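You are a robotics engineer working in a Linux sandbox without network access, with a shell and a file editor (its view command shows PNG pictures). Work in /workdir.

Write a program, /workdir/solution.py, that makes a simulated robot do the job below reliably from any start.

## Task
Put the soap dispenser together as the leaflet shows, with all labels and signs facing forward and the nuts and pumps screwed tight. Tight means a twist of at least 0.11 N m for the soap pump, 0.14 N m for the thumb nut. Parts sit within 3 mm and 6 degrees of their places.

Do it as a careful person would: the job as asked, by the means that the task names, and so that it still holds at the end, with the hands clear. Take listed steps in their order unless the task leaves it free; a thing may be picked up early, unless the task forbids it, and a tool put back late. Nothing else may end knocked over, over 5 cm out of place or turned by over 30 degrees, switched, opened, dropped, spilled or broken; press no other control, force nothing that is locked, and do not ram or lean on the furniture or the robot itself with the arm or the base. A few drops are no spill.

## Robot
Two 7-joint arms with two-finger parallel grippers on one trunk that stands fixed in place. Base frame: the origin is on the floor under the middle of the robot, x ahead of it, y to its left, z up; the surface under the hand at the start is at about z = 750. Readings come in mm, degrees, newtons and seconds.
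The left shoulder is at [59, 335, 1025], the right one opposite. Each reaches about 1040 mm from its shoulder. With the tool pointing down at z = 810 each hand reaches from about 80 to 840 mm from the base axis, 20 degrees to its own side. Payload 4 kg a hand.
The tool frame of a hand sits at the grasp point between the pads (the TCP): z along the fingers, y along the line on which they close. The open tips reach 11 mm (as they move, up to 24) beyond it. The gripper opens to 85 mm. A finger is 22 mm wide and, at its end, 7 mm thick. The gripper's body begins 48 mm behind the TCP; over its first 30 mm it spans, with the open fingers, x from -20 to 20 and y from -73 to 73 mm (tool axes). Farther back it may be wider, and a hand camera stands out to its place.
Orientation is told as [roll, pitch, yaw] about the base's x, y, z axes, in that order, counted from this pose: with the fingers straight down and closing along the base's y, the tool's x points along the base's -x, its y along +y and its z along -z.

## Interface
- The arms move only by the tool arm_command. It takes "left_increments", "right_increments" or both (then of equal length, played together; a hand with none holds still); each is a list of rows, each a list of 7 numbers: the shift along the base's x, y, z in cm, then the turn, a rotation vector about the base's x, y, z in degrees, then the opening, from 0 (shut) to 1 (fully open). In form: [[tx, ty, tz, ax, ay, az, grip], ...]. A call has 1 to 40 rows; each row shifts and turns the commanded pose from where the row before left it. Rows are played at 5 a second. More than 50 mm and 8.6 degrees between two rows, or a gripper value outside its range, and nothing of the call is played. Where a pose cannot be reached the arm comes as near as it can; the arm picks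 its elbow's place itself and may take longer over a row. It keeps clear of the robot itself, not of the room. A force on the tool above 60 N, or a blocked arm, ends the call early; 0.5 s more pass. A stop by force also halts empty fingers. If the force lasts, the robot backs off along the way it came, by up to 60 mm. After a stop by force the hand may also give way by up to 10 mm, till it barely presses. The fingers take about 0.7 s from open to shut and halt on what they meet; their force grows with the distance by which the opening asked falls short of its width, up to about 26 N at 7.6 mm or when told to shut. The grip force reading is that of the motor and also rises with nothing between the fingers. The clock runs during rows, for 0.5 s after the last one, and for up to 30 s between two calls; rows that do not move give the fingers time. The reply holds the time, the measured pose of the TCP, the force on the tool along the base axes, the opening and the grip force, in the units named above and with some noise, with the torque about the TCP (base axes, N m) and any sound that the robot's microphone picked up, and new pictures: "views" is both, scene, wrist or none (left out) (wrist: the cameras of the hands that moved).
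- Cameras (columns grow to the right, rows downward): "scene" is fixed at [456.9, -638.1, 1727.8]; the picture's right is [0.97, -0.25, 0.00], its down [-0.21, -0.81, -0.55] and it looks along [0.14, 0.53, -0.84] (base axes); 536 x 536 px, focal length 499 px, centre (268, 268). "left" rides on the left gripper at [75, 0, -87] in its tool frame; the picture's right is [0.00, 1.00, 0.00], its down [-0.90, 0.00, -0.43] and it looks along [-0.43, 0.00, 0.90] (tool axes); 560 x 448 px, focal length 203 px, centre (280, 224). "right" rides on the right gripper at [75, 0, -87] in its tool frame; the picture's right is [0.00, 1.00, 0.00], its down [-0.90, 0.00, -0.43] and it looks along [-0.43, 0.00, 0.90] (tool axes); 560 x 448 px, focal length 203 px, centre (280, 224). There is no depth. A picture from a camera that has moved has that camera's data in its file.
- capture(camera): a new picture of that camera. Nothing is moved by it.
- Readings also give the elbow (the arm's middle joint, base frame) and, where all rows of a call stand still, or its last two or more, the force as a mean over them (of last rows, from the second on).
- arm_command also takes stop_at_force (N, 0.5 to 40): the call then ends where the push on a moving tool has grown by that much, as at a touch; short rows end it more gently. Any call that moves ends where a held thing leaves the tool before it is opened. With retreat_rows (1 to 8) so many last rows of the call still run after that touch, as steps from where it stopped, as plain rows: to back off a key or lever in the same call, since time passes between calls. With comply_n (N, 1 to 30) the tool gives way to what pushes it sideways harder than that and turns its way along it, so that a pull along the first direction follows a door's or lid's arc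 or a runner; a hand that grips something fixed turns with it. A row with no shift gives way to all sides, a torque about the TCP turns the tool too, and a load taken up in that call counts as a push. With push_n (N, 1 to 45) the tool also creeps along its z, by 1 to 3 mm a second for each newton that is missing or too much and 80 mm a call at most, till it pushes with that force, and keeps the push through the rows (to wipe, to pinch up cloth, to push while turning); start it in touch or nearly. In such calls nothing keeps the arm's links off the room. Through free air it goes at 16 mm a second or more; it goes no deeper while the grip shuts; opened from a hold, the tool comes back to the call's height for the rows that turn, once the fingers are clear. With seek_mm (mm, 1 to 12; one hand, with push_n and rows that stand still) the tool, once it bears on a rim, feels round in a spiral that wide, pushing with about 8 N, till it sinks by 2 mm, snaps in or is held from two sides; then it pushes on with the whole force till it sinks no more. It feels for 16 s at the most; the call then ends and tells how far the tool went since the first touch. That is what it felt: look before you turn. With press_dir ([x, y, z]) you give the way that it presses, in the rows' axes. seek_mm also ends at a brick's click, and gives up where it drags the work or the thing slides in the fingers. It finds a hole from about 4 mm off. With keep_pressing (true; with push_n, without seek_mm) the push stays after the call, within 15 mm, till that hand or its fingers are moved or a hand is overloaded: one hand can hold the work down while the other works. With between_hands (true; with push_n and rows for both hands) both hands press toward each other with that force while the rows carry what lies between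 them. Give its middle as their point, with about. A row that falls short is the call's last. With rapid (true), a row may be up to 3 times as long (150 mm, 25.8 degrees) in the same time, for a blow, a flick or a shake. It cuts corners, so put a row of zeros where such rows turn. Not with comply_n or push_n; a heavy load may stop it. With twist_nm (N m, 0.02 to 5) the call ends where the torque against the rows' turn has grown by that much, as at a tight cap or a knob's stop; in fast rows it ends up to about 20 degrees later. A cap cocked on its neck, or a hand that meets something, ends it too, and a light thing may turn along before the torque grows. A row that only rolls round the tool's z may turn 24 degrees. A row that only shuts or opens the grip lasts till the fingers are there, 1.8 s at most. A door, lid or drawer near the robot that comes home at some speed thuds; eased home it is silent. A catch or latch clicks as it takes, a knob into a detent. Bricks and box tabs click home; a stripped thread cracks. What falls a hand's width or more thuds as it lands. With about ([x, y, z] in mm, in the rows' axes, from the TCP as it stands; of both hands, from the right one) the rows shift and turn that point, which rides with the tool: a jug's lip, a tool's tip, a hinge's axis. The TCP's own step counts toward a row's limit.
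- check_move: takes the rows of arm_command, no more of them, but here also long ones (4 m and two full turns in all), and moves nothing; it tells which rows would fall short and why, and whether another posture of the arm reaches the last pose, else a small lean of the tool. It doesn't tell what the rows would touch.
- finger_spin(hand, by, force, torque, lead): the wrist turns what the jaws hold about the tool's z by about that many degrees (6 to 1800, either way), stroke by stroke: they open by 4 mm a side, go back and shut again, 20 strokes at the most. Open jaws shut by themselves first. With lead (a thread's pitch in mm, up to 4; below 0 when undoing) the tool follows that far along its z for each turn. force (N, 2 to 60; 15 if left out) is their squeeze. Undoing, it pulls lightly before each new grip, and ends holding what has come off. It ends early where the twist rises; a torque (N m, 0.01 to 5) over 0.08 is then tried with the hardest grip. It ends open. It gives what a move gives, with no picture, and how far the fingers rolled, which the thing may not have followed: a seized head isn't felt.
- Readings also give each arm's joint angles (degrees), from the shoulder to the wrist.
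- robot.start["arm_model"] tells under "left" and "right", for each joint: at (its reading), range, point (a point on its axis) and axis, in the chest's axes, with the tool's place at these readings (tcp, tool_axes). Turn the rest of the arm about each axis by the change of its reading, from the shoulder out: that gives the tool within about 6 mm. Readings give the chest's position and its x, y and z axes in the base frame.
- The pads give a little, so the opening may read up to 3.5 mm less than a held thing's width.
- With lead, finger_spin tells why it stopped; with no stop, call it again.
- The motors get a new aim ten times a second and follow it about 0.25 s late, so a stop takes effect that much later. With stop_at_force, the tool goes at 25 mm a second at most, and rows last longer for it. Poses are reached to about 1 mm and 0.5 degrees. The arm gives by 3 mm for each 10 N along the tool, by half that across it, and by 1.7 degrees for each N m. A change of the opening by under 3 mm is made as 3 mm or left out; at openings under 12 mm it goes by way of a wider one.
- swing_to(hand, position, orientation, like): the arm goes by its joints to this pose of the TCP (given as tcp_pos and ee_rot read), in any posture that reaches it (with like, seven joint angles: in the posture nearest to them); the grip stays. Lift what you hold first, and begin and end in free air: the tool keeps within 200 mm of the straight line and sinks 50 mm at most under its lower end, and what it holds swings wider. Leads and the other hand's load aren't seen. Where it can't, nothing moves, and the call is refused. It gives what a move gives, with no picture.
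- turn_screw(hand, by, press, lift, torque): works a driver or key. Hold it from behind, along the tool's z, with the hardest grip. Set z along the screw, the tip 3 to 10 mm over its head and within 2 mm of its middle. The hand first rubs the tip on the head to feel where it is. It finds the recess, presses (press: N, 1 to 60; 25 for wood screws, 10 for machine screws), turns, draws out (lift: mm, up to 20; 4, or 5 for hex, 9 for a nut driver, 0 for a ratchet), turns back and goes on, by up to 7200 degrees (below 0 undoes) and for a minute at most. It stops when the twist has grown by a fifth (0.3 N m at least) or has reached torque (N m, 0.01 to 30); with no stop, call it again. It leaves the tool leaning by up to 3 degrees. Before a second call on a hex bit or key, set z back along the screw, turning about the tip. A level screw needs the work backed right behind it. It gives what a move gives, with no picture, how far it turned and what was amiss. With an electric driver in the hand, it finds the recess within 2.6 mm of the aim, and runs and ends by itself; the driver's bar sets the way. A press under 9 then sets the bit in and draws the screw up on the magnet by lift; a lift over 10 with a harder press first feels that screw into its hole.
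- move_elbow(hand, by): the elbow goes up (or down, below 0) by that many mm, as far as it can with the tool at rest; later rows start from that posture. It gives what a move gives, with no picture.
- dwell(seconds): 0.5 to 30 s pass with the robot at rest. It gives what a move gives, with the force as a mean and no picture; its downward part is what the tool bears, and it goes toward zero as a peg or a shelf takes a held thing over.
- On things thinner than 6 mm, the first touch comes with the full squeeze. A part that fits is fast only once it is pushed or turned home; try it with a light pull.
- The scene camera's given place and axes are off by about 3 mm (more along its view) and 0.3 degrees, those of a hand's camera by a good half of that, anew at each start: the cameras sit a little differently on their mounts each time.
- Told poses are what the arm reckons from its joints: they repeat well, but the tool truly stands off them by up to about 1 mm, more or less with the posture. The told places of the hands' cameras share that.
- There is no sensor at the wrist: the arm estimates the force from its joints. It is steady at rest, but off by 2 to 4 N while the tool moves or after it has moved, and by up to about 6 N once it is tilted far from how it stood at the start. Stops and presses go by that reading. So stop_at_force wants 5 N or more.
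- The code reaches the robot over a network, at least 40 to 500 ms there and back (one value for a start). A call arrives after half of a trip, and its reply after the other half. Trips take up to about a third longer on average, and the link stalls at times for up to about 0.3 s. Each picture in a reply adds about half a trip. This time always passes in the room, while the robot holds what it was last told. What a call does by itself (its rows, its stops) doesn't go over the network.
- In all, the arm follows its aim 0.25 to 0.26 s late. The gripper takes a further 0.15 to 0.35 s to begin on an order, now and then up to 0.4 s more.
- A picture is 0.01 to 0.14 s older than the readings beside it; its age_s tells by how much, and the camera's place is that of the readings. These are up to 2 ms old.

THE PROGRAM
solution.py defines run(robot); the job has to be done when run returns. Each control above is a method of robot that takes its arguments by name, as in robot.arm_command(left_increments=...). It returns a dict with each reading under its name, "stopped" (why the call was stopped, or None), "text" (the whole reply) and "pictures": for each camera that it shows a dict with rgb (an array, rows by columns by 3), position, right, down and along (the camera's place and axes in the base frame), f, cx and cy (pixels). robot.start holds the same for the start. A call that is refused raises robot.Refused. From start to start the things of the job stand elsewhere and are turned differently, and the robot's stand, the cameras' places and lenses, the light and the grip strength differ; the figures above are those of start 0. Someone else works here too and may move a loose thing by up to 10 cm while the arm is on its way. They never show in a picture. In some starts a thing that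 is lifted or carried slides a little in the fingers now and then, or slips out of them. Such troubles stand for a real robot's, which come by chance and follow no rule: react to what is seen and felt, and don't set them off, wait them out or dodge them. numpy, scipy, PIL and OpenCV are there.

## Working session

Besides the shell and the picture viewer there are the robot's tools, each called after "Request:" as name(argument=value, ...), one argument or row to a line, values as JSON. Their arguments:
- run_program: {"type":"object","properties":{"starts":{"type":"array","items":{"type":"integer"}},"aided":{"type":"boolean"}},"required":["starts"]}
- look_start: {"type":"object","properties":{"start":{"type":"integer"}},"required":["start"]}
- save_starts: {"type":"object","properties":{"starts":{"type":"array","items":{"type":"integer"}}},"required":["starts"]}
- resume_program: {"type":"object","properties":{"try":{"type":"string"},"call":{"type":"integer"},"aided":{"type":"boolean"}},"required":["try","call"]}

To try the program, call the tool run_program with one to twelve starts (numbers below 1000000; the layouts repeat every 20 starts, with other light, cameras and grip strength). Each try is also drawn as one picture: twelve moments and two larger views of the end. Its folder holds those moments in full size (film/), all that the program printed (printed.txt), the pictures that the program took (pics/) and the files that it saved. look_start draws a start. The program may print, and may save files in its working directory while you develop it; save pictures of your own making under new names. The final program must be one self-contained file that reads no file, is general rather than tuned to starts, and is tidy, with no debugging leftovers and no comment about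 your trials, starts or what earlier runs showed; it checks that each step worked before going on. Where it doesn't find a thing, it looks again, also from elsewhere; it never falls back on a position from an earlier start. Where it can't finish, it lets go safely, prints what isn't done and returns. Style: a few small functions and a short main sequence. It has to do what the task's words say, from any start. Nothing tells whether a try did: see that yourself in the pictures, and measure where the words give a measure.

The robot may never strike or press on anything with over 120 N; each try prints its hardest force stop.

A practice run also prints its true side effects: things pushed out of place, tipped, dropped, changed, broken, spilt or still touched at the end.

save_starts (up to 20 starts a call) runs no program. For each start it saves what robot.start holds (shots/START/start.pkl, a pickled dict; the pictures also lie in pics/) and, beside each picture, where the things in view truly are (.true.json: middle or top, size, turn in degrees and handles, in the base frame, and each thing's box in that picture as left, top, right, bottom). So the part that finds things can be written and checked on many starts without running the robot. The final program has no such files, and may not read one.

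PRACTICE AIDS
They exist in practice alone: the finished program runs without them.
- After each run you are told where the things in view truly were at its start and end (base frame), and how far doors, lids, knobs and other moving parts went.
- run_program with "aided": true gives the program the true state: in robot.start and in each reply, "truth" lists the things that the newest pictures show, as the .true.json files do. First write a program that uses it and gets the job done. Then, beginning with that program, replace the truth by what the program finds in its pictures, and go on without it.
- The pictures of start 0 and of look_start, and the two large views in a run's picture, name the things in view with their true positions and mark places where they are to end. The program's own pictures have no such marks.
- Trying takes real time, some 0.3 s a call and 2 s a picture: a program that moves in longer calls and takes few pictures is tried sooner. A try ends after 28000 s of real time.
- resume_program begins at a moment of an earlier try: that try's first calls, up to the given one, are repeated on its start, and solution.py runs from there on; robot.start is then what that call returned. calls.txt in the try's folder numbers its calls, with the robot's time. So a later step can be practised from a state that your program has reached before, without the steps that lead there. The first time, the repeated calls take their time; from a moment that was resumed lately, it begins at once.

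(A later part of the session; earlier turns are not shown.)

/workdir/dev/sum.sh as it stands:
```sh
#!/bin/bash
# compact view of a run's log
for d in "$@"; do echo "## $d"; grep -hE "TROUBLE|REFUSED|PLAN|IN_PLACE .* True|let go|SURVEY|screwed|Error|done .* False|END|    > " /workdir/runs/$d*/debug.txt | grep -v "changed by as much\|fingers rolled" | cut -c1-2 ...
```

```bash
cd /workdir; for d in runs/020*; do dev/sum.sh $(basename $d) | grep -v "PLAN\|IN_PLACE\|torque grew"; done
```

```text
## 020_start0
[0 0s] SURVEY
[50 156s]  let go l 597.3,-6.7,896.4 lean -0,0 yaw 170 roll 19/27 -70.0,15.9,12.5 y0.4 t0.2
[85 241s]  let go l 551.3,-59.7,895.5 lean -0,0 yaw 138 roll -2/1 0.4,15.2,12.7 y-0.2 t0.3
[116 318s]  let go l 505.5,-112.8,894.6 lean 0,-0 yaw 125 roll -6/-6 70.1,16.3,12.9 y0.0 t0.1
[147 398s]  let go r 553.5,-59.7,889.3 lean -0,0 yaw -131 roll 29/14 -0.8,17.3,117.4 y-180.0 t0.0
[176 478s]  let go r 628.2,37.3,913.2 lean -6,-13 yaw -26 roll 94/108 -125.3,15.9,132.6 y135.2 t0.1
[244 650s]  let go l 633.0,35.2,904.1 lean -0,-0 yaw 37 roll -97/-112 None
[246 652s]  screwed True
[266 718s] TROUBLE there is no room to take it @ plan<install<run<run<<module><_run_code
[280 761s] TROUBLE there is no room to take it @ plan<install<run<run<<module><_run_code
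[326 896s]  let go r 531.8,-475.9,779.9 lean 51,-30 yaw -120 roll 151/151 307.1,269.9,9.6 y-94.2 t0.7
[351 955s]  let go r 469.4,-154.5,909.4 lean -0,-0 yaw -146 roll 0/2 125.7,15.5,132.6 y-0.2 t0.2
[382 1019s]  let go r 470.3,-153.8,903.0 lean -0,-0 yaw 158 roll -26/-55 None
[384 1022s]  screwed False
[437 1148s]  let go r 468.8,-156.3,903.7 lean 0,0 yaw 111 roll -56/-100 None
[439 1150s]  screwed False
[470 1215s]  let go r 468.8,-154.6,903.0 lean -0,0 yaw -45 roll 67/103 None
[472 1218s]  screwed True
[502 1302s]  let go r 597.7,-8.0,913.2 lean -0,-1 yaw 139 roll -62/-77 -69.9,17.0,138.7 y0.1 t0.2
[548 1408s]  let go l 595.6,-6.9,908.5 lean 0,0 yaw 170 roll 17/26 None
[550 1410s]  screwed False
[555 1422s] SURVEY
[627 1666s] ===== done shampoo pump False
[629 1675s] END cpu 156
## 020_start1
[0 0s] SURVEY
[50 166s]  let go l 457.0,-187.7,893.7 lean 1,0 yaw 47 roll -72/-77 -69.5,16.9,12.7 y0.4 t0.3
[89 265s]  let go l 455.6,-117.5,895.6 lean -0,0 yaw 62 roll -60/-64 -0.4,15.0,12.8 y-0.3 t0.2
[126 359s]  let go l 452.7,-47.8,895.3 lean 0,0 yaw 47 roll -75/-82 70.5,15.5,12.5 y0.0 t0.1
[190 526s]  let go r 455.1,-117.4,889.3 lean 2,0 yaw -88 roll 63/57 -0.1,15.5,118.7 y0.1 t0.2
[217 599s]  let go r 458.4,-242.8,907.9 lean -0,-0 yaw -178 roll -6/-21 -125.7,16.5,132.9 y-44.7 t0.2
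[243 652s]  let go r 458.6,-242.5,902.9 lean 0,0 yaw -96 roll 42/62 None
[245 654s]  screwed False
[279 733s]  let go r 457.0,-242.5,903.1 lean 0,-0 yaw -89 roll 48/70 None
[281 736s]  screwed False
[300 777s]  let go r 457.1,-242.2,903.2 lean 0,-0 yaw 92 roll -84/-111 None
[302 779s]  screwed False
[321 816s]  let go r 457.1,-242.7,903.0 lean -0,0 yaw 159 roll -17/-43 None
[323 819s]  screwed False
[344 862s]  let go r 456.5,-242.6,902.9 lean 0,0 yaw 163 roll -32/-39 None
[346 864s]  screwed False
[365 902s]  let go r 456.7,-242.6,903.0 lean 0,-0 yaw 172 roll -19/-30 None
[367 905s]  screwed False
[411 1005s]  let go r 458.0,-242.5,902.8 lean 0,-0 yaw 159 roll -18/-44 None
[413 1008s]  screwed False
[434 1049s]  let go r 457.6,-242.6,902.7 lean 0,-0 yaw -164 roll -7/-6 None
[436 1052s]  screwed True
[482 1157s] TROUBLE it does not go in @ put<install<run<run<<module><_run_code<_run_module_as_main
[485 1173s]  let go r 586.0,-529.8,788.2 lean 14,8 yaw 119 roll -30/-36 -408.3,-101.8,11.7 y-92.2 t0.2
[529 1264s] TROUBLE it does not go in @ put<install<run<run<<module><_run_code<_run_module_as_main
[533 1281s]  let go r 586.3,-529.8,789.0 lean 13,7 yaw 121 roll -28/-36 -407.8,-102.4,12.3 y-91.1 t0.3
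[577 1374s] TROUBLE it does not go in @ put<install<run<run<<module><_run_code<_run_module_as_main
[581 1391s]  let go r 585.8,-528.8,789.9 lean 12,8 yaw 120 roll -27/-37 -406.2,-102.6,13.0 y-90.8 t0.6
[625 1484s] TROUBLE it does not go in @ put<install<run<run<<module><_run_code<_run_module_as_main
[629 1502s]  let go r 584.6,-527.1,790.2 lean 12,8 yaw 121 roll -26/-37 -405.8,-101.7,13.7 y-90.6 t0.9
[673 1593s] TROUBLE it does not go in @ put<install<run<run<<module><_run_code<_run_module_as_main
[677 1610s]  let go r 584.9,-527.0,788.8 lean 12,7 yaw 119 roll -26/-38 -404.8,-102.5,14.0 y-91.5 t1.0
[721 1702s] TROUBLE it does not go in @ put<install<run<run<<module><_run_code<_run_module_as_main
[725 1720s]  let go r 586.9,-528.5,790.6 lean 11,7 yaw 119 roll -27/-39 -405.9,-103.6,14.5 y-92.4 t1.3
[769 1811s] TROUBLE it does not go in @ put<install<run<run<<module><_run_code<_run_module_as_main
[773 1829s]  let go r 586.0,-528.6,791.6 lean 11,7 yaw 118 roll -27/-39 -407.0,-101.2,15.2 y-92.9 t1.3
[817 1921s] TROUBLE it does not go in @ put<install<run<run<<module><_run_code<_run_module_as_main
[821 1939s]  let go r 586.3,-529.1,789.7 lean 12,7 yaw 118 roll -27/-39 -406.3,-102.3,15.1 y-93.4 t1.2
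[865 2030s] TROUBLE it does not go in @ put<install<run<run<<module><_run_code<_run_module_as_main
[869 2047s]  let go r 586.5,-529.0,789.2 lean 14,7 yaw 120 roll -24/-35 -405.5,-102.3,15.5 y-91.0 t0.3
[913 2139s] TROUBLE it does not go in @ put<install<run<run<<module><_run_code<_run_module_as_main
[917 2156s]  let go r 587.8,-530.9,788.0 lean 15,9 yaw 120 roll -25/-35 -405.8,-103.9,15.7 y-91.4 t0.2
[922 2165s] END cpu 110
[0 0s] SURVEY
[52 176s]  let go l 572.0,46.6,892.6 lean 0,0 yaw 106 roll -44/-39 -70.0,16.1,12.9 y0.1 t0.1
[97 299s]  let go l 572.1,-23.0,893.7 lean 0,-0 yaw 166 roll 29/26 1.2,17.0,12.1 y0.2 t0.3
[126 379s]  let go l 574.4,-92.1,893.3 lean -0,-0 yaw 147 roll 13/9 70.2,15.6,12.2 y-0.2 t0.5
[158 471s]  let go r 572.9,-23.8,889.3 lean 0,0 yaw -88 roll 63/55 0.2,15.2,118.7 y180.0 t0.1
[196 581s]  let go l 562.8,103.6,914.8 lean -3,-16 yaw 166 roll 18/28 -124.3,16.0,133.0 y134.9 t0.5
[232 669s]  let go l 569.7,102.4,902.9 lean -0,-0 yaw -147 roll 37/64 None
[234 672s]  screwed False
[243 697s] SURVEY
[277 800s]  let go l 569.5,103.1,903.2 lean 0,-0 yaw 109 roll -44/-41 None
[279 803s]  screwed True
[284 818s] SURVEY
[335 978s]  let go r 574.0,-143.1,914.4 lean -12,-7 yaw -58 roll 79/81 124.8,15.7,133.7 y-135.1 t0.2
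[381 1099s]  let go r 576.5,-147.4,902.5 lean -0,0 yaw -139 roll 21/15 None
[383 1102s]  screwed False
[422 1199s]  let go r 576.0,-147.1,903.1 lean 0,-0 yaw 106 roll -63/-100 None
[424 1202s]  screwed True
[452 1286s]  let go r 572.0,46.6,915.4 lean 0,-0 yaw -178 roll -43/-38 -70.0,16.7,139.2 y0.0 t0.2
[492 1390s]  let go l 570.4,47.4,907.7 lean 0,-0 yaw -141 roll 42/74 None
[494 1393s]  screwed True
[501 1410s] SURVEY
[560 1620s]  let go r 572.7,-23.2,912.3 lean 0,-0 yaw -146 roll -6/-2 -0.1,16.2,137.9 y-0.4 t0.4
[604 1736s]  let go r 572.5,-23.1,907.6 lean 0,-0 yaw 164 roll -32/-52 None
[606 1739s]  screwed True
[611 1752s] SURVEY
[685 2021s] ===== done conditioner pump False
[687 2030s] END cpu 217
## 020_start13
[0 0s] SURVEY
[52 176s]  let go l 572.0,46.6,892.6 lean 0,0 yaw 106 roll -44/-39 -70.0,16.1,12.9 y0.1 t0.1
[97 299s]  let go l 572.1,-23.0,893.7 lean 0,-0 yaw 166 roll 29/26 1.2,17.0,12.1 y0.2 t0.3
[126 379s]  let go l 574.4,-92.1,893.3 lean -0,-0 yaw 147 roll 13/9 70.2,15.6,12.2 y-0.2 t0.5
[158 471s]  let go r 572.9,-23.8,889.3 lean 0,0 yaw -88 roll 63/55 0.2,15.2,118.7 y180.0 t0.1
[196 581s]  let go l 562.8,103.6,914.8 lean -3,-16 yaw 166 roll 18/28 -124.3,16.0,133.0 y134.9 t0.5
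[232 669s]  let go l 569.7,102.4,902.9 lean -0,-0 yaw -147 roll 37/64 None
[234 672s]  screwed False
[243 697s] SURVEY
[277 800s]  let go l 569.5,103.1,903.2 lean 0,-0 yaw 109 roll -44/-41 None
[279 803s]  screwed True
[284 818s] SURVEY
[335 978s]  let go r 574.0,-143.1,914.4 lean -12,-7 yaw -58 roll 79/81 124.8,15.7,133.7 y-135.1 t0.2
[381 1099s]  let go r 576.5,-147.4,902.5 lean -0,0 yaw -139 roll 21/15 None
[383 1102s]  screwed False
[422 1199s]  let go r 576.0,-147.1,903.1 lean 0,-0 yaw 106 roll -63/-100 None
[424 1202s]  screwed True
[452 1286s]  let go r 572.0,46.6,915.4 lean 0,-0 yaw -178 roll -43/-38 -70.0,16.7,139.2 y0.0 t0.2
[492 1390s]  let go l 570.4,47.4,907.7 lean 0,-0 yaw -141 roll 42/74 None
[494 1393s]  screwed True
[501 1410s] SURVEY
[560 1620s]  let go r 572.7,-23.2,912.3 lean 0,-0 yaw -146 roll -6/-2 -0.1,16.2,137.9 y-0.4 t0.4
[604 1736s]  let go r 572.5,-23.1,907.6 lean 0,-0 yaw 164 roll -32/-52 None
[606 1739s]  screwed True
[611 1752s] SURVEY
[685 2021s] ===== done conditioner pump False
[687 2030s] END cpu 217
## 020_start3
[0 0s] SURVEY
[53 188s]  let go l 427.7,-18.6,896.2 lean -0,0 yaw 43 roll -74/-86 -69.7,15.9,12.8 y0.1 t0.1
[88 280s]  let go l 389.5,-76.1,896.8 lean -0,0 yaw 132 roll 10/9 -0.1,16.5,12.8 y-0.1 t0.2
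[123 369s]  let go l 350.1,-133.0,893.6 lean 0,0 yaw 117 roll 3/1 69.4,15.4,13.2 y-0.2 t0.2
[179 520s]  let go r 388.0,-78.0,889.3 lean 0,0 yaw -123 roll 5/10 1.3,15.9,117.8 y179.9 t0.3
[206 591s]  let go r 451.6,25.5,912.6 lean 6,-14 yaw -154 roll -7/-35 -125.9,15.6,133.9 y-0.4 t0.3
[252 695s]  let go l 456.8,28.2,902.7 lean -0,-0 yaw 114 roll -29/-21 None
[254 698s]  screwed False
[299 806s]  let go l 455.8,29.8,902.3 lean -0,-0 yaw 146 roll -1/11 None
[301 809s]  screwed False
[320 850s]  let go l 454.3,30.8,902.4 lean 0,-0 yaw 69 roll -55/-66 None
[322 852s]  screwed False
[346 904s]  let go l 454.4,31.2,902.7 lean 0,-0 yaw -156 roll 21/69 None
[348 907s]  screwed False
[381 978s]  let go l 453.7,31.1,902.8 lean 0,-0 yaw 110 roll -26/-25 None
[383 981s]  screwed True
[416 1070s]  let go r 327.0,-179.1,913.9 lean -3,13 yaw -167 roll -12/-21 124.9,16.2,133.7 y-135.1 t0.2
[439 1119s]  let go l 321.5,-179.3,903.2 lean 0,-0 yaw 58 roll -42/-53 None
[441 1122s]  screwed False
[448 1141s] SURVEY
[499 1270s]  let go l 321.3,-180.5,902.8 lean 0,-0 yaw 168 roll 33/57 None
[501 1272s]  screwed True
[541 1380s]  let go r 424.8,-15.3,913.0 lean -0,-0 yaw 173 roll -60/-56 -70.1,16.2,140.0 y-0.2 t0.5
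[581 1477s]  let go l 424.1,-15.0,906.7 lean 0,0 yaw 171 roll 12/42 None
[583 1480s]  screwed False
[609 1539s]  let go l 424.7,-15.2,906.3 lean -0,-0 yaw 133 roll -12/4 None
[611 1542s]  screwed True
[618 1560s] SURVEY
[688 1792s] ===== done shampoo pump False
[690 1800s] END cpu 134
## 020_start5
[0 0s] SURVEY
[52 167s]  let go l 453.6,32.8,894.8 lean -0,-0 yaw 54 roll -80/-81 -70.0,16.4,11.5 y0.0 t0.1
[81 242s]  let go l 465.1,-36.1,895.0 lean -0,0 yaw 159 roll 20/28 0.4,15.8,12.9 y-0.1 t0.5
[117 334s]  let go l 474.7,-104.9,899.4 lean 0,-0 yaw 144 roll 12/16 70.3,16.6,13.1 y-0.2 t0.3
[157 438s]  let go r 463.2,-34.4,889.0 lean -0,-0 yaw -81 roll 39/55 -0.4,15.6,116.9 y-179.8 t0.1
[184 508s]  let go r 439.9,91.8,912.6 lean -9,-12 yaw -36 roll 62/76 -125.5,16.0,132.8 y134.8 t0.3
[223 591s]  let go l 444.9,88.3,903.4 lean 0,-0 yaw -150 roll 31/71 None
[225 593s]  screwed True
[258 688s]  let go l 489.5,-144.3,909.7 lean -39,15 yaw -111 roll 83/78 124.8,16.3,132.6 y-44.9 t0.1
[298 772s]  let go r 482.1,-158.8,903.5 lean 0,-0 yaw 172 roll -22/-39 None
[300 774s]  screwed False
[341 865s]  let go r 482.1,-159.2,903.0 lean 0,-0 yaw 156 roll -26/-55 None
[343 867s]  screwed False
[371 924s]  let go r 480.8,-159.0,903.4 lean 0,-0 yaw 131 roll -39/-80 None
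[373 926s]  screwed False
[399 978s]  let go r 479.4,-159.7,903.0 lean 0,0 yaw -94 roll 30/55 None
[401 981s]  screwed True
[439 1082s]  let go r 452.0,32.9,912.9 lean -0,0 yaw -173 roll -32/-43 -69.8,16.1,137.9 y-0.3 t0.5
[479 1174s]  let go l 451.8,31.9,908.3 lean 0,0 yaw 72 roll -62/-63 None
[481 1177s]  screwed False
[486 1191s] SURVEY
[566 1453s] ===== done shampoo pump False
[568 1460s] END cpu 117
## 020_start7
[0 0s] SURVEY
[71 208s] TROUBLE it does not go in @ put<install<run<run<<module><_run_code<_run_module_as_main
[75 224s]  let go l 469.8,170.8,891.8 lean 2,3 yaw -180 roll 29/31 225.6,-85.2,12.4 y96.4 t0.1
[119 329s] TROUBLE it does not go in @ put<install<run<run<<module><_run_code<_run_module_as_main
[123 345s]  let go l 464.2,173.5,889.2 lean 1,0 yaw 178 roll 22/29 228.4,-81.2,10.9 y99.0 t0.7
[167 447s] TROUBLE it does not go in @ put<install<run<run<<module><_run_code<_run_module_as_main
[171 463s]  let go l 463.0,175.4,890.4 lean 1,-1 yaw 175 roll 19/28 230.4,-80.6,13.2 y99.2 t0.5
[215 573s] TROUBLE it does not go in @ put<install<run<run<<module><_run_code<_run_module_as_main
[219 589s]  let go l 461.2,178.7,890.7 lean -0,1 yaw -169 roll 30/40 233.7,-77.3,11.4 y94.2 t0.4
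[263 692s] TROUBLE it does not go in @ put<install<run<run<<module><_run_code<_run_module_as_main
[267 707s]  let go l 459.1,178.6,890.4 lean 1,-0 yaw 173 roll 15/25 234.2,-77.1,12.9 y94.5 t0.4
[311 816s] TROUBLE it does not go in @ put<install<run<run<<module><_run_code<_run_module_as_main
[315 832s]  let go l 460.3,180.5,889.6 lean -0,1 yaw -172 roll 26/38 236.0,-78.1,11.8 y92.2 t0.7
[359 941s] TROUBLE it does not go in @ put<install<run<run<<module><_run_code<_run_module_as_main
[363 957s]  let go l 460.1,180.2,888.1 lean -0,1 yaw -172 roll 26/37 235.4,-77.7,12.1 y92.7 t0.4
[407 1065s] TROUBLE it does not go in @ put<install<run<run<<module><_run_code<_run_module_as_main
[411 1081s]  let go l 461.3,180.0,890.2 lean -0,1 yaw -172 roll 26/37 234.8,-78.2,12.2 y92.8 t0.4
[455 1190s] TROUBLE it does not go in @ put<install<run<run<<module><_run_code<_run_module_as_main
[459 1205s]  let go l 461.3,180.9,889.3 lean -0,1 yaw -170 roll 27/39 235.8,-77.8,12.2 y93.6 t0.3
[503 1314s] TROUBLE it does not go in @ put<install<run<run<<module><_run_code<_run_module_as_main
[507 1330s]  let go l 463.1,180.0,889.9 lean -1,1 yaw -170 roll 27/38 234.1,-78.8,12.3 y93.7 t0.5
[512 1337s] END cpu 63
```

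```bash
cd /workdir && cat > dev/seg.sh <<'E'
#!/bin/bash
# seg.sh run from to
awk -F'[][ ]' -v a=$2 -v b=$3 '$2>=a && $2<=b' /workdir/runs/$1*/debug.txt | sed 's/stopped in row \([0-9]*\) ([a-z]* hand): the force on the tool changed by as much as was asked; the commanded/touch row \1/; s/stopped in row \([0-9]*\) ([a-z]* hand): the torque grew by the amount asked; the commanded pose is now the mea[a-z]*/twist row \1/; s/arm_command //' | grep -v "unwind\|     ->" | cut -c1-${4:-190}
E
chmod +x dev/seg.sh; dev/seg.sh 020_start7 38 75; dev/seg.sh 020_start1 452 484
```

```text
[40 135s]  look l 470.8,170.3,929.2 lean 0,-0 yaw 177 roll 24/27
[40 135s]   find shampoo refill 2 v True q 0.69/0.69 n1 470.8,170.2,757.6 y-167.6 t0.0 ERR [-0.2  0.2  0.1] y1 T0 0.1s
[43 141s]  picked shampoo refill l 470.6,169.7,918.3 lean -0,0 yaw 177 roll 24/27 gap 23.2
[46 147s]  look l 397.9,-134.1,1082.5 lean -0,0 yaw 81 roll -34/-42 hold change [0.5 1.2 0.1] [-0.5  0.3 -2.4] ERR [-0.9 -0.1 -0.9] y3 T0
[46 147s]   find stand 1 v True q 0.68/0.68 n1 405.8,-62.5,748.2 y95.9 t0.0 ERR [-0.2  0.5 -1.3] y-0 T0 0.1s
[49 157s]  look l 397.7,-133.9,921.6 lean -0,-1 yaw 78 roll -30/-42 hold change [ 3.1  1.4 -0.3] [-0.6  1.2  0.1] ERR [-1.2 -1.5 -0.6] y3 T1
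[49 157s]   find stand 2 v True q 0.70/0.70 n1 406.4,-62.1,748.0 y95.8 t0.0 ERR [ 0.4  0.8 -1.5] y-0 T0 0.1s
[50 160s]    > l touch row 9 p [397.0, -135.7, 911.9] F [-0.3, -2.1, -0.1] [0.21, 0.22, -0.02] gap 23.2
[53 163s]  look l 397.5,-134.5,1082.3 lean 1,-1 yaw 79 roll -36/-43 hold change [-3.4 -1.   0.1] [ 0.4 -1.4 -0.2] ERR [-0.8  0.1 -1. ] y3 T2
[53 163s]   find stand 1 v True q 0.71/0.71 n1 407.3,-62.4,747.8 y95.4 t0.0 ERR [ 1.4  0.6 -1.7] y-1 T0 0.1s
[56 174s]  look l 398.3,-134.3,922.2 lean -0,-1 yaw 78 roll -31/-42 hold change [ 3.5  1.1 -0.3] [-0.4  1.5  4.2] ERR [-1.2 -1.8  0.1] y-1 T1
[56 174s]   find stand 2 v True q 0.72/0.72 n1 407.2,-62.1,747.6 y95.5 t0.0 ERR [ 1.2  0.9 -1.9] y-0 T0 0.1s
[57 176s]    > l touch row 7 p [397.5, -133.9, 915.8] F [1.6, -1.2, -2.3] [0.29, 0.39, -0.12] gap 23.2
[60 179s]  look l 398.4,-133.7,1082.6 lean 1,-1 yaw 82 roll -33/-40 hold change [-1.2 -0.3 -0.2] [ 0.2 -0.6  0.2] ERR [-1.6 -1.1 -0.2] y-2 T2
[60 179s]   find stand 1 v True q 0.67/0.67 n1 406.8,-62.3,747.5 y95.6 t0.0 ERR [ 0.9  0.7 -2. ] y-0 T0 0.1s
[63 190s]  look l 399.3,-133.4,921.6 lean 1,-1 yaw 83 roll -27/-37 hold change [ 4.9  1.6 -0. ] [-0.7  2.3  1.1] ERR [-1.9 -3.5 -0.3] y-2 T1
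[63 190s]   find stand 2 v True q 0.69/0.69 n1 406.7,-61.8,747.4 y95.8 t0.0 ERR [ 0.8  1.2 -2.1] y-0 T0 0.1s
[64 192s]    > l touch row 7 p [398.4, -133.1, 916.2] F [1.7, 0.0, -1.3] [-0.01, 0.27, -0.14] gap 23.2
[67 196s]  look l 398.7,-133.9,1083.0 lean 3,-2 yaw 84 roll -32/-38 hold change [-0.4 -0.3  0.3] [0.1 0.1 1.1] ERR [-2.1 -3.2 -0.2] y-3 T4
[67 196s]   find stand 1 v True q 0.66/0.66 n1 407.7,-62.1,747.3 y95.2 t0.0 ERR [ 1.8  0.9 -2.2] y-1 T0 0.1s
[70 206s]  look l 398.6,-134.3,922.0 lean 3,-2 yaw 84 roll -25/-34 hold change [ 0.1  0.5 -0.7] [-0.2 -0.4 -0.5] ERR [-2.6 -3.2 -0.6] y-3 T4
[70 206s]   find stand 2 v True q 0.69/0.69 n1 407.0,-61.8,747.3 y95.5 t0.0 ERR [ 1.1  1.1 -2.2] y-0 T0 0.1s
[71 208s]    > l touch row 7 p [398.7, -133.4, 916.0] F [0.7, 0.6, 0.7] [-0.1, 0.16, -0.08] gap 23.2
[71 208s] TROUBLE it does not go in @ put<install<run<run<<module><_run_code<_run_module_as_main
[75 224s]    > l touch row 6 p [469.8, 170.8, 891.8] F [0.1, -0.3, -0.6] [0.03, 0.0, -0.03] gap 23.2
[75 224s]  let go l 469.8,170.8,891.8 lean 2,3 yaw -180 roll 29/31 225.6,-85.2,12.4 y96.4 t0.1
[454 1107s]  picked right thumb nut r 584.9,-528.6,795.0 lean 13,7 yaw 119 roll -32/-37 gap 21.6
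[457 1116s]  look r 447.4,11.2,978.4 lean -13,-8 yaw -59 roll 51/62 hold change [ 0.7 -0.   0.1] [0.  0.7 0. ] ERR [-0.   0.9  0.3] y-61 T0
[457 1116s]   find stand 1 v True q 0.69/0.69 n1 471.0,-119.1,749.1 y91.7 t0.1 ERR [ 2.  -2.2 -0.4] y-0 T0 0.1s
[460 1121s]  look r 448.9,9.1,920.3 lean -13,-8 yaw -58 roll 48/60 hold change [-0.   0.   0.1] [-0. -0.  0.] ERR [-0.4  0.6  0.2] y-61 T0
[460 1121s]   find stand 2 v True q 0.68/0.68 n1 470.7,-119.2,748.8 y91.5 t0.1 ERR [ 1.6 -2.3 -0.7] y-1 T0 0.1s
[461 1124s]    > r touch row 6  [448.7, 9.3, 914.7] F [-1.0, 0.6, 3.7] [-0.18, 0.25, 0.39] gap 21.6
[464 1127s]  look r 449.1,9.3,978.8 lean -14,-8 yaw -59 roll 51/62 hold change [-0.1  0.   0.1] [-0.   0.1 -0. ] ERR [0.1 0.6 0.7] y-61 T1
[464 1127s]   find stand 1 v True q 0.70/0.70 n1 470.5,-119.3,748.7 y91.4 t0.1 ERR [ 1.5 -2.4 -0.8] y-1 T0 0.1s
[467 1132s]  look r 449.4,9.5,920.6 lean -14,-8 yaw -59 roll 48/59 hold change [-0.  0.  0.] [ 0.  -0.2 -0. ] ERR [-0.6  0.8  0.5] y-61 T1
[467 1132s]   find stand 2 v True q 0.67/0.67 n1 470.5,-119.4,748.5 y91.4 t0.1 ERR [ 1.5 -2.5 -1. ] y-1 T0 0.1s
[468 1135s]    > r touch row 8  [449.1, 9.6, 914.7] F [0.0, -0.1, -0.1] [-0.15, 0.3, 0.23] gap 21.6
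[471 1138s]  look r 448.7,9.8,978.9 lean -13,-8 yaw -59 roll 52/62 hold change [-0.  -0.   0.1] [ 0.   0.1 -0. ] ERR [-0.4  0.1  0.7] y-61 T0
[471 1138s]   find stand 1 v True q 0.70/0.70 n1 470.7,-119.2,748.5 y91.5 t0.1 ERR [ 1.7 -2.3 -1. ] y-1 T0 0.1s
[474 1143s]  look r 447.9,9.3,920.6 lean -13,-8 yaw -59 roll 48/59 hold change [ 0. -0.  0.] [0.  0.1 0. ] ERR [-1.2  0.6  0.4] y-61 T0
[474 1143s]   find stand 2 v True q 0.66/0.66 n1 470.2,-119.4,748.3 y91.3 t0.1 ERR [ 1.1 -2.5 -1.2] y-1 T0 0.1s
[475 1146s]    > r touch row 7  [447.9, 9.3, 914.8] F [-1.6, 1.8, 3.5] [-0.29, 0.44, 0.0] gap 21.6
[478 1149s]  look r 449.2,10.1,978.9 lean -14,-8 yaw -59 roll 52/61 hold change [-0.1  0.   0. ] [-0. -0.  0.] ERR [-0.8  0.2  0.7] y-61 T1
[478 1149s]   find stand 1 v True q 0.69/0.69 n1 471.1,-119.1,748.2 y91.8 t0.1 ERR [ 2.1 -2.2 -1.3] y-0 T0 0.1s
[481 1154s]  look r 448.3,10.2,920.0 lean -14,-9 yaw -58 roll 48/59 hold change [-0. -0.  0.] [ 0.   0.1 -0. ] ERR [-0.6  0.3  0.8] y-61 T1
[481 1154s]   find stand 2 v True q 0.66/0.66 n1 470.6,-119.3,748.0 y91.5 t0.1 ERR [ 1.6 -2.4 -1.5] y-0 T0 0.1s
[482 1157s]    > r touch row 7  [448.2, 10.3, 914.7] F [-0.7, 2.6, 2.6] [-0.36, 0.4, 0.16] gap 21.6
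[482 1157s] TROUBLE it does not go in @ put<install<run<run<<module><_run_code<_run_module_as_main
[452 1286s]    > r touch row 12 [572.0, 46.6, 915.4] F [-0.2, 1.9, 3.3] [-0.27, 0.0, 0.14] gap 32.0
[452 1286s]  let go r 572.0,46.6,915.4 lean 0,-0 yaw -178 roll -43/-38 -70.0,16.7,139.2 y0.0 t0.2
[457 1294s]  look r 592.7,-9.6,974.2 lean -0,0 yaw 111 roll -102/-104
[459 1302s]  look r 520.5,77.1,973.4 lean -0,-0 yaw -29 roll 90/105
[459 1302s]   find stand 2 v True q 0.67/0.67 n1 556.7,-23.2,749.2 y-88.5 t0.1 ERR [-1.3 -0.3 -0.3] y1 T0 0.1s
[459 1302s]   find shampoo pump 2 v True q 0.58/0.58 n9 571.2,46.9,887.8 y-86.0 t0.3 ERR [0.7 0.5 0.8] y-0 T0 1.7s
[459 1302s]   orient shampoo pump True 58/0 48/0 42/0 41/0 45/0 45/0 45/0 43/0 44/0 45/0 45/0 46/0 45/0 44/0 46/0 45/0 46/0 47/0 571.1,46.9,887.8 y-85.7 t0.3 ERR [0.7 0.5 0.8] y0 T0
[459 1302s] IN_PLACE shampoo pump True [0.  0.3 6.6] [0.1 0.2 2.8]
[459 1302s] SCREW shampoo pump
[464 1319s]  look l 570.6,48.9,971.1 lean -0,-0 yaw -175 roll 32/38
[464 1319s]   find stand 1 v True q 0.70/0.70 n1 555.9,-22.4,749.2 y-88.6 t0.1 ERR [-2.2  0.5 -0.3] y0 T0 0.1s
[466 1322s]  look l 569.6,50.1,992.6 lean -0,-0 yaw -175 roll 32/38
[466 1322s]   find stand 2 v True q 0.70/0.70 n1 555.9,-22.4,749.2 y-88.6 t0.1 ERR [-2.1  0.5 -0.3] y0 T0 0.1s
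[470 1334s]   stroke 128/128 False l 570.6,47.5,907.7 lean 0,0 yaw 56 roll -73/-89
[476 1352s]   stroke 180/180 False l 570.0,47.3,907.6 lean 0,-0 yaw 56 roll -83/-89
[482 1370s]   stroke 180/180 False l 570.3,46.9,907.6 lean 0,-0 yaw 56 roll -78/-89
```

```bash
cd /workdir && dev/seg.sh 020_start5 180 232 150; echo; dev/seg.sh 020_start3 412 510 150 | grep -v "find [a-z]* \(board\|pump\|sign\)\|wash"
```

```text
[180 500s]  look r 439.7,92.0,980.0 lean -9,-12 yaw -36 roll 66/79 hold change [0.3 0.  0. ] [-0.  -0.1  0. ] ERR [-0.4  0.3 -0.2] y-37 T0
[180 500s]   find stand 1 v True q 0.79/0.79 n1 448.5,-38.2,749.6 y-81.1 t0.1 ERR [-0.6 -1.3  0.1] y-0 T0 0.1s
[183 506s]  look r 439.7,91.3,921.7 lean -9,-12 yaw -36 roll 62/76 hold change [ 0.1 -0.  -0.1] [ 0.  -0.3 -0. ] ERR [-0.5 -0.4  0.6] y-37 T0
[183 506s]   find stand 2 v True q 0.79/0.79 n1 448.4,-38.1,749.5 y-81.1 t0.1 ERR [-0.7 -1.2 -0. ] y-0 T0 0.2s
[184 508s]    > r touch row 9  [439.9, 91.8, 912.6] F [0.2, -0.7, 2.1] [0.06, -0.02, 0.13] gap 21.5
[184 508s]  let go r 439.9,91.8,912.6 lean -9,-12 yaw -36 roll 62/76 -125.5,16.0,132.8 y134.8 t0.3
[191 523s]  look l 465.9,145.4,975.5 lean -0,0 yaw -111 roll 69/101
[195 536s]  look l 392.9,59.1,975.4 lean 0,-0 yaw 29 roll -79/-104
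[195 536s]   find stand 2 v True q 0.80/0.80 n1 448.6,-38.1,749.6 y-81.2 t0.1 ERR [-0.5 -1.2  0.1] y-0 T0 0.1s
[195 536s]   find left thumb nut 2 v True q 0.68/0.68 n1 444.9,87.8,881.8 y53.6 t0.3 ERR [-0.1 -0.2 -0.2] y-37 T0 0.1s
[195 536s]   orient left thumb nut False 68/0 66/0 68/-9 48/-7 53/-0 53/3 47/6 48/-3 52/-6 40/-0 57/0 53/0 51/0 57/-6 51/-7 444.9,87.8,881.8 y53.4 t0.
[199 546s]  look l 489.7,48.3,976.0 lean 0,0 yaw 139 roll -10/-2
[199 546s]   find stand 3 v True q 0.79/0.79 n1 448.5,-38.0,749.8 y-81.2 t0.1 ERR [-0.6 -1.1  0.3] y-0 T0 0.2s
[199 546s]   find left thumb nut 3 v True q 0.72/0.72 n1 444.9,87.9,881.9 y53.3 t0.3 ERR [-0.1 -0.1 -0.1] y-38 T0 0.1s
[199 546s]   orient left thumb nut True 72/0 72/0 72/-4 44/7 55/0 56/1 49/6 48/-7 50/-6 48/-5 59/-7 58/-7 51/-6 56/-6 52/-7 444.9,87.9,881.9 y53.3 t0.
[199 546s] IN_PLACE left thumb nut True [-0.1 -0.1  5.9] [ -0.4  -0.2 134.5]
[199 546s] SCREW left thumb nut
[202 551s]  look l 445.1,87.3,973.9 lean 0,0 yaw 143 roll -8/3
[202 551s]   find stand 1 v True q 0.90/0.90 n1 448.6,-37.8,749.8 y-81.2 t0.1 ERR [-0.5 -0.9  0.3] y-0 T0 0.1s
[205 556s]  look l 445.4,87.2,935.1 lean 0,0 yaw 143 roll -8/3
[205 556s]   find stand 2 v True q 0.89/0.89 n1 448.6,-37.8,749.9 y-81.2 t0.1 ERR [-0.5 -0.9  0.4] y-0 T0 0.1s
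[209 564s]   stroke 118/118 False l 445.0,87.0,904.2 lean 0,-0 yaw 25 roll -76/-114
[214 576s]   stroke 231/231 False l 444.2,87.7,901.8 lean 0,0 yaw 24 roll -72/-115
[218 584s]    > l twist row 3 [444.5, 87.4, 902.5] F [0.0, 0.8, 3.6] [-0.43, -0.11, -0.03] gap 21.5
[219 585s]   stroke 27/230 True l 444.5,87.4,902.5 lean 0,0 yaw -133 roll 44/88
[222 589s]    > l twist row 4 [444.9, 88.3, 903.4] F [-2.5, 2.2, 1.8] [-0.29, -0.3, 0.06] gap 21.5
[223 591s]   stroke 17/24 True l 444.9,88.3,903.4 lean 0,-0 yaw -150 roll 31/71
[223 591s]  let go l 444.9,88.3,903.4 lean 0,-0 yaw -150 roll 31/71 None
[225 593s]  screwed True
[230 603s]  look l 466.2,143.8,975.5 lean -0,0 yaw -112 roll 96/101
[232 610s]  look l 392.9,59.6,976.0 lean -0,-0 yaw 28 roll -84/-105
[232 610s]   find stand 2 v True q 0.80/0.80 n1 448.7,-37.7,750.0 y-81.3 t0.1 ERR [-0.4 -0.8  0.5] y-0 T0 0.1s
[232 610s]   find left thumb nut 2 v True q 0.72/0.72 n1 445.3,88.0,880.9 y19.3 t0.1 ERR [ 0.3 -1.  -0.1] y-36 T0 0.1s
[232 610s]   orient left thumb nut False 75/0 74/0 73/-9 52/1 51/-4 57/-0 59/6 56/-7 60/-6 53/-2 53/0 55/0 57/0 57/-6 56/-7 445.3,88.0,881.1 y18.9 t0.

[412 1061s]  look r 327.5,-179.3,982.1 lean -4,14 yaw -167 roll -13/-20 hold change [-0.2  0.  -0.1] [ 0.  -0.7 -0. ] ERR [0.2 0.1 1. ] y143 T1
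[412 1061s]   find stand 1 v True q 0.76/0.76 n1 373.7,-66.1,748.9 y-122.0 t0.1 ERR [-1.4  1.  -0.6] y0 T0 0.1s
[415 1067s]  look r 327.8,-179.1,922.7 lean -3,13 yaw -167 roll -12/-21 hold change [ 0.1  0.  -0.1] [-0.  -0.2  0. ] ERR [ 0.9 -0.6  0.6] y144 T1
[415 1067s]   find stand 2 v True q 0.75/0.75 n1 373.6,-66.2,749.1 y-121.9 t0.1 ERR [-1.5  0.9 -0.4] y0 T0 0.1s
[416 1070s]    > r touch row 8  [327.0, -179.1, 913.9] F [-0.2, 0.5, 1.8] [-0.03, -0.26, 0.1] gap 21.5
[416 1070s]  let go r 327.0,-179.1,913.9 lean -3,13 yaw -167 roll -12/-21 124.9,16.2,133.7 y-135.1 t0.2
[421 1078s]  look r 343.5,-236.3,974.3 lean -0,0 yaw 112 roll -85/-96
[423 1086s]  look r 267.6,-152.5,974.1 lean 0,0 yaw -28 roll 113/103
[423 1086s]   find stand 2 v True q 0.79/0.79 n1 373.5,-66.4,749.2 y-122.0 t0.1 ERR [-1.6  0.7 -0.3] y-0 T0 0.1s
[423 1086s]   find right thumb nut 2 v True q 0.73/0.73 n1 320.6,-180.8,881.9 y102.8 t0.2 ERR [-0.4 -0.8 -0.1] y144 T0 0.1s
[423 1086s]   orient right thumb nut True 73/0 74/0 63/-0 52/0 57/-6 53/-5 48/6 48/0 47/-4 54/-7 57/-7 54/-5 49/0 50/0 53/0 320.7,-180.8,881.9 y102.8 
[423 1086s] IN_PLACE right thumb nut True [-0.   0.1  6.7] [   0.2   -0.  -135.2]
[423 1086s] SCREW right thumb nut
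[428 1100s]  look l 320.7,-178.1,973.4 lean -0,-1 yaw 118 roll 9/6
[428 1100s]   find stand 1 v True q 0.80/0.80 n1 374.2,-64.9,749.1 y-122.0 t0.1 ERR [-0.9  2.2 -0.4] y-0 T0 0.1s
[431 1105s]  look l 322.1,-179.3,933.1 lean -0,-0 yaw 118 roll 10/6
[431 1105s]   find stand 2 v True q 0.79/0.79 n1 374.2,-65.0,748.9 y-122.1 t0.1 ERR [-0.9  2.1 -0.6] y-0 T0 0.1s
[434 1111s]    > l twist row 3 [320.9, -180.1, 903.2] F [-0.2, -2.0, 2.4] [0.3, -0.01, 0.03] gap 21.5
[435 1113s]   stroke 35/121 True l 320.9,-180.1,903.3 lean 0,0 yaw 83 roll -20/-29
[439 1119s]   stroke 24/24 False l 321.5,-179.3,903.2 lean 0,-0 yaw 58 roll -42/-53
[439 1119s]  let go l 321.5,-179.3,903.2 lean 0,-0 yaw 58 roll -42/-53 None
[441 1122s]  screwed False
[446 1133s]  look r 343.0,-234.9,973.7 lean -0,-0 yaw 113 roll -84/-96
[448 1141s]  look r 267.8,-151.4,973.7 lean 0,-0 yaw -27 roll 112/102
[448 1141s]   find stand 2 v True q 0.78/0.78 n1 373.2,-66.3,749.1 y-122.0 t0.1 ERR [-1.9  0.7 -0.4] y-0 T0 0.1s
[448 1141s]   find right thumb nut 2 v False q 0.00/0.00 n7 320.3,-180.7,875.2 y43.4 t0.1 ERR [-0.7 -0.6 -6.8] y143 T0 0.4s
[448 1141s] SURVEY
[452 1152s]  look l 448.5,120.0,1061.0 lean -0,-0 yaw 90 roll -58/-55
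[454 1157s]  look l 538.4,260.7,1060.8 lean 0,-0 yaw -180 roll 6/15
[456 1161s]  look l 448.5,330.6,1059.7 lean -0,-0 yaw -90 roll 84/97
[460 1170s]  look r 448.8,-119.4,1057.8 lean -1,-0 yaw -90 roll 57/54
[462 1175s]  look r 540.1,-260.2,1061.1 lean -0,-0 yaw 180 roll -6/-14
[464 1179s]  look r 450.2,-330.3,1061.3 lean -0,-0 yaw 90 roll -85/-98
[464 1179s]   find stand 6 v True q 0.74/0.74 n1 373.5,-66.4,749.0 y-122.2 t0.1 ERR [-1.6  0.7 -0.5] y-0 T0 0.4s
[464 1179s]   find leaflet 6 v True q 0.77/0.77 n1 755.0,-183.1,750.6 y-97.7 t0.0 ERR [-0.   0.9  0.6] y0 T0 0.1s
[464 1179s]   find right thumb nut 6 v True q 0.70/0.71 n2 320.7,-180.5,882.3 y-122.1 t0.1 ERR [-0.3 -0.5  0.3] y-22 T0 0.2s
[464 1179s]   orient right thumb nut False 72/0 71/0 75/-3 55/-3 47/0 52/0 53/0 62/0 63/0 53/0 55/-3 52/5 55/-6 56/-6 59/-5 320.7,-180.5,882.3 y-121.9
[464 1179s]   orient shampoo pump True 76/0 66/0 60/0 60/0 63/0 61/0 60/0 58/0 57/0 60/0 61/0 60/0 56/0 61/0 63/0 63/0 61/0 64/0 515.4,-306.4,868.0 y-
[464 1179s]   orient conditioner pump True 68/0 59/0 58/0 59/0 59/0 61/0 60/0 60/0 55/0 56/0 57/0 57/0 59/0 59/0 57/0 54/0 59/0 61/0 508.5,-375.9,867.
[464 1179s]   orient shampoo sign True 65/0 65/-3 379.5,220.1,757.2 y-89.9 t0.0 ERR [-0.5  0.1 -0.8] y0 T0
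[466 1191s]  look r 343.4,-236.0,975.7 lean -0,-0 yaw 112 roll -85/-96
[468 1199s]  look r 268.1,-151.8,976.4 lean 0,0 yaw -28 roll 112/102
[468 1199s]   find stand 2 v True q 0.79/0.79 n1 373.3,-66.4,749.1 y-122.0 t0.1 ERR [-1.8  0.6 -0.4] y-0 T0 0.1s
[468 1199s]   find right thumb nut 2 v True q 0.72/0.72 n1 320.4,-180.8,881.9 y-121.2 t0.1 ERR [-0.6 -0.7 -0.1] y-21 T0 0.1s
[468 1199s]   orient right thumb nut True 71/0 70/0 63/-0 50/0 58/-6 55/1 50/-6 49/0 54/-5 50/-6 54/-7 53/-5 48/0 46/0 53/0 320.4,-180.7,881.8 y-120.8
[468 1199s] IN_PLACE right thumb nut True [-0.   0.1  6.7] [0.  0.  1.2]
[468 1199s] SCREW right thumb nut
[473 1214s]  look l 320.7,-180.2,973.3 lean -0,-0 yaw 104 roll -4/-8
[473 1214s]   find stand 1 v True q 0.74/0.74 n1 374.8,-64.4,749.0 y-122.0 t0.1 ERR [-0.3  2.7 -0.5] y-0 T0 0.0s
[476 1219s]  look l 322.6,-178.4,933.6 lean -0,-0 yaw 104 roll -3/-8
[476 1219s]   find stand 2 v True q 0.75/0.75 n1 374.3,-64.9,748.9 y-122.1 t0.1 ERR [-0.8  2.1 -0.6] y-0 T0 0.1s
[480 1228s]   stroke 108/107 False l 322.1,-179.5,902.7 lean -0,0 yaw -3 roll -88/-115
[485 1241s]   stroke 231/231 False l 320.2,-180.7,902.0 lean -0,0 yaw -4 roll -89/-116
[490 1254s]   stroke 230/230 False l 321.4,-178.9,901.0 lean -0,-0 yaw -4 roll -92/-115
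[494 1262s]    > l twist row 3 [322.5, -180.1, 902.8] F [-1.2, -0.2, 0.0] [0.02, -0.04, -0.12] gap 21.5
[495 1263s]   stroke 35/230 True l 322.5,-180.1,902.7 lean -0,-0 yaw -169 roll 54/80
[498 1268s]    > l twist row 6 [321.3, -180.5, 902.7] F [1.5, -1.4, 0.0] [0.27, 0.18, 0.03] gap 21.5
[499 1270s]   stroke 23/24 True l 321.3,-180.5,902.8 lean 0,-0 yaw 168 roll 33/57
[499 1270s]  let go l 321.3,-180.5,902.8 lean 0,-0 yaw 168 roll 33/57 None
[501 1272s]  screwed True
[506 1285s]  look r 344.8,-233.7,976.9 lean -0,-0 yaw 113 roll -85/-96
[508 1292s]  look r 269.1,-152.6,973.9 lean 0,0 yaw -27 roll 113/103
[508 1292s]   find stand 2 v True q 0.78/0.78 n1 372.9,-66.3,749.0 y-121.8 t0.1 ERR [-2.2  0.7 -0.5] y0 T0 0.1s
[508 1292s]   find right thumb nut 2 v True q 0.72/0.72 n1 320.6,-180.9,879.5 y-27.4 t0.1 ERR [-0.4  0.1 -0.5] y-22 T0 0.1s
[508 1292s]   orient right thumb nut False 73/0 72/0 66/-0 50/0 55/-6 60/-8 53/2 50/-2 44/-2 51/-6 59/-7 64/-1 55/0 55/0 51/0 320.4,-180.8,880.0 y-26.
[510 1298s]  look r 367.3,-139.1,974.1 lean -0,0 yaw -137 roll 14/2
[510 1298s]   find stand 3 v True q 0.75/0.75 n1 373.5,-66.5,748.3 y-122.0 t0.1 ERR [-1.6  0.6 -1.2] y-0 T0 0.2s
[510 1298s]   find right thumb nut 3 v True q 0.71/0.71 n1 320.7,-180.9,879.8 y-26.0 t0.1 ERR [-0.3  0.1 -0.2] y-21 T0 0.1s
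[510 1298s]   orient right thumb nut True 72/0 72/0 69/-3 49/-5 49/-6 56/-8 47/6 52/-1 56/0 49/-6 54/-7 54/-5 53/-5 54/-7 53/-7 320.7,-180.9,879.8 y-2
[510 1298s] IN_PLACE right thumb nut True [0.  0.2 5.4] [ 0.  0. 97.]
[510 1298s] ===== done right thumb nut True
[510 1298s] ===== shampoo pump
```

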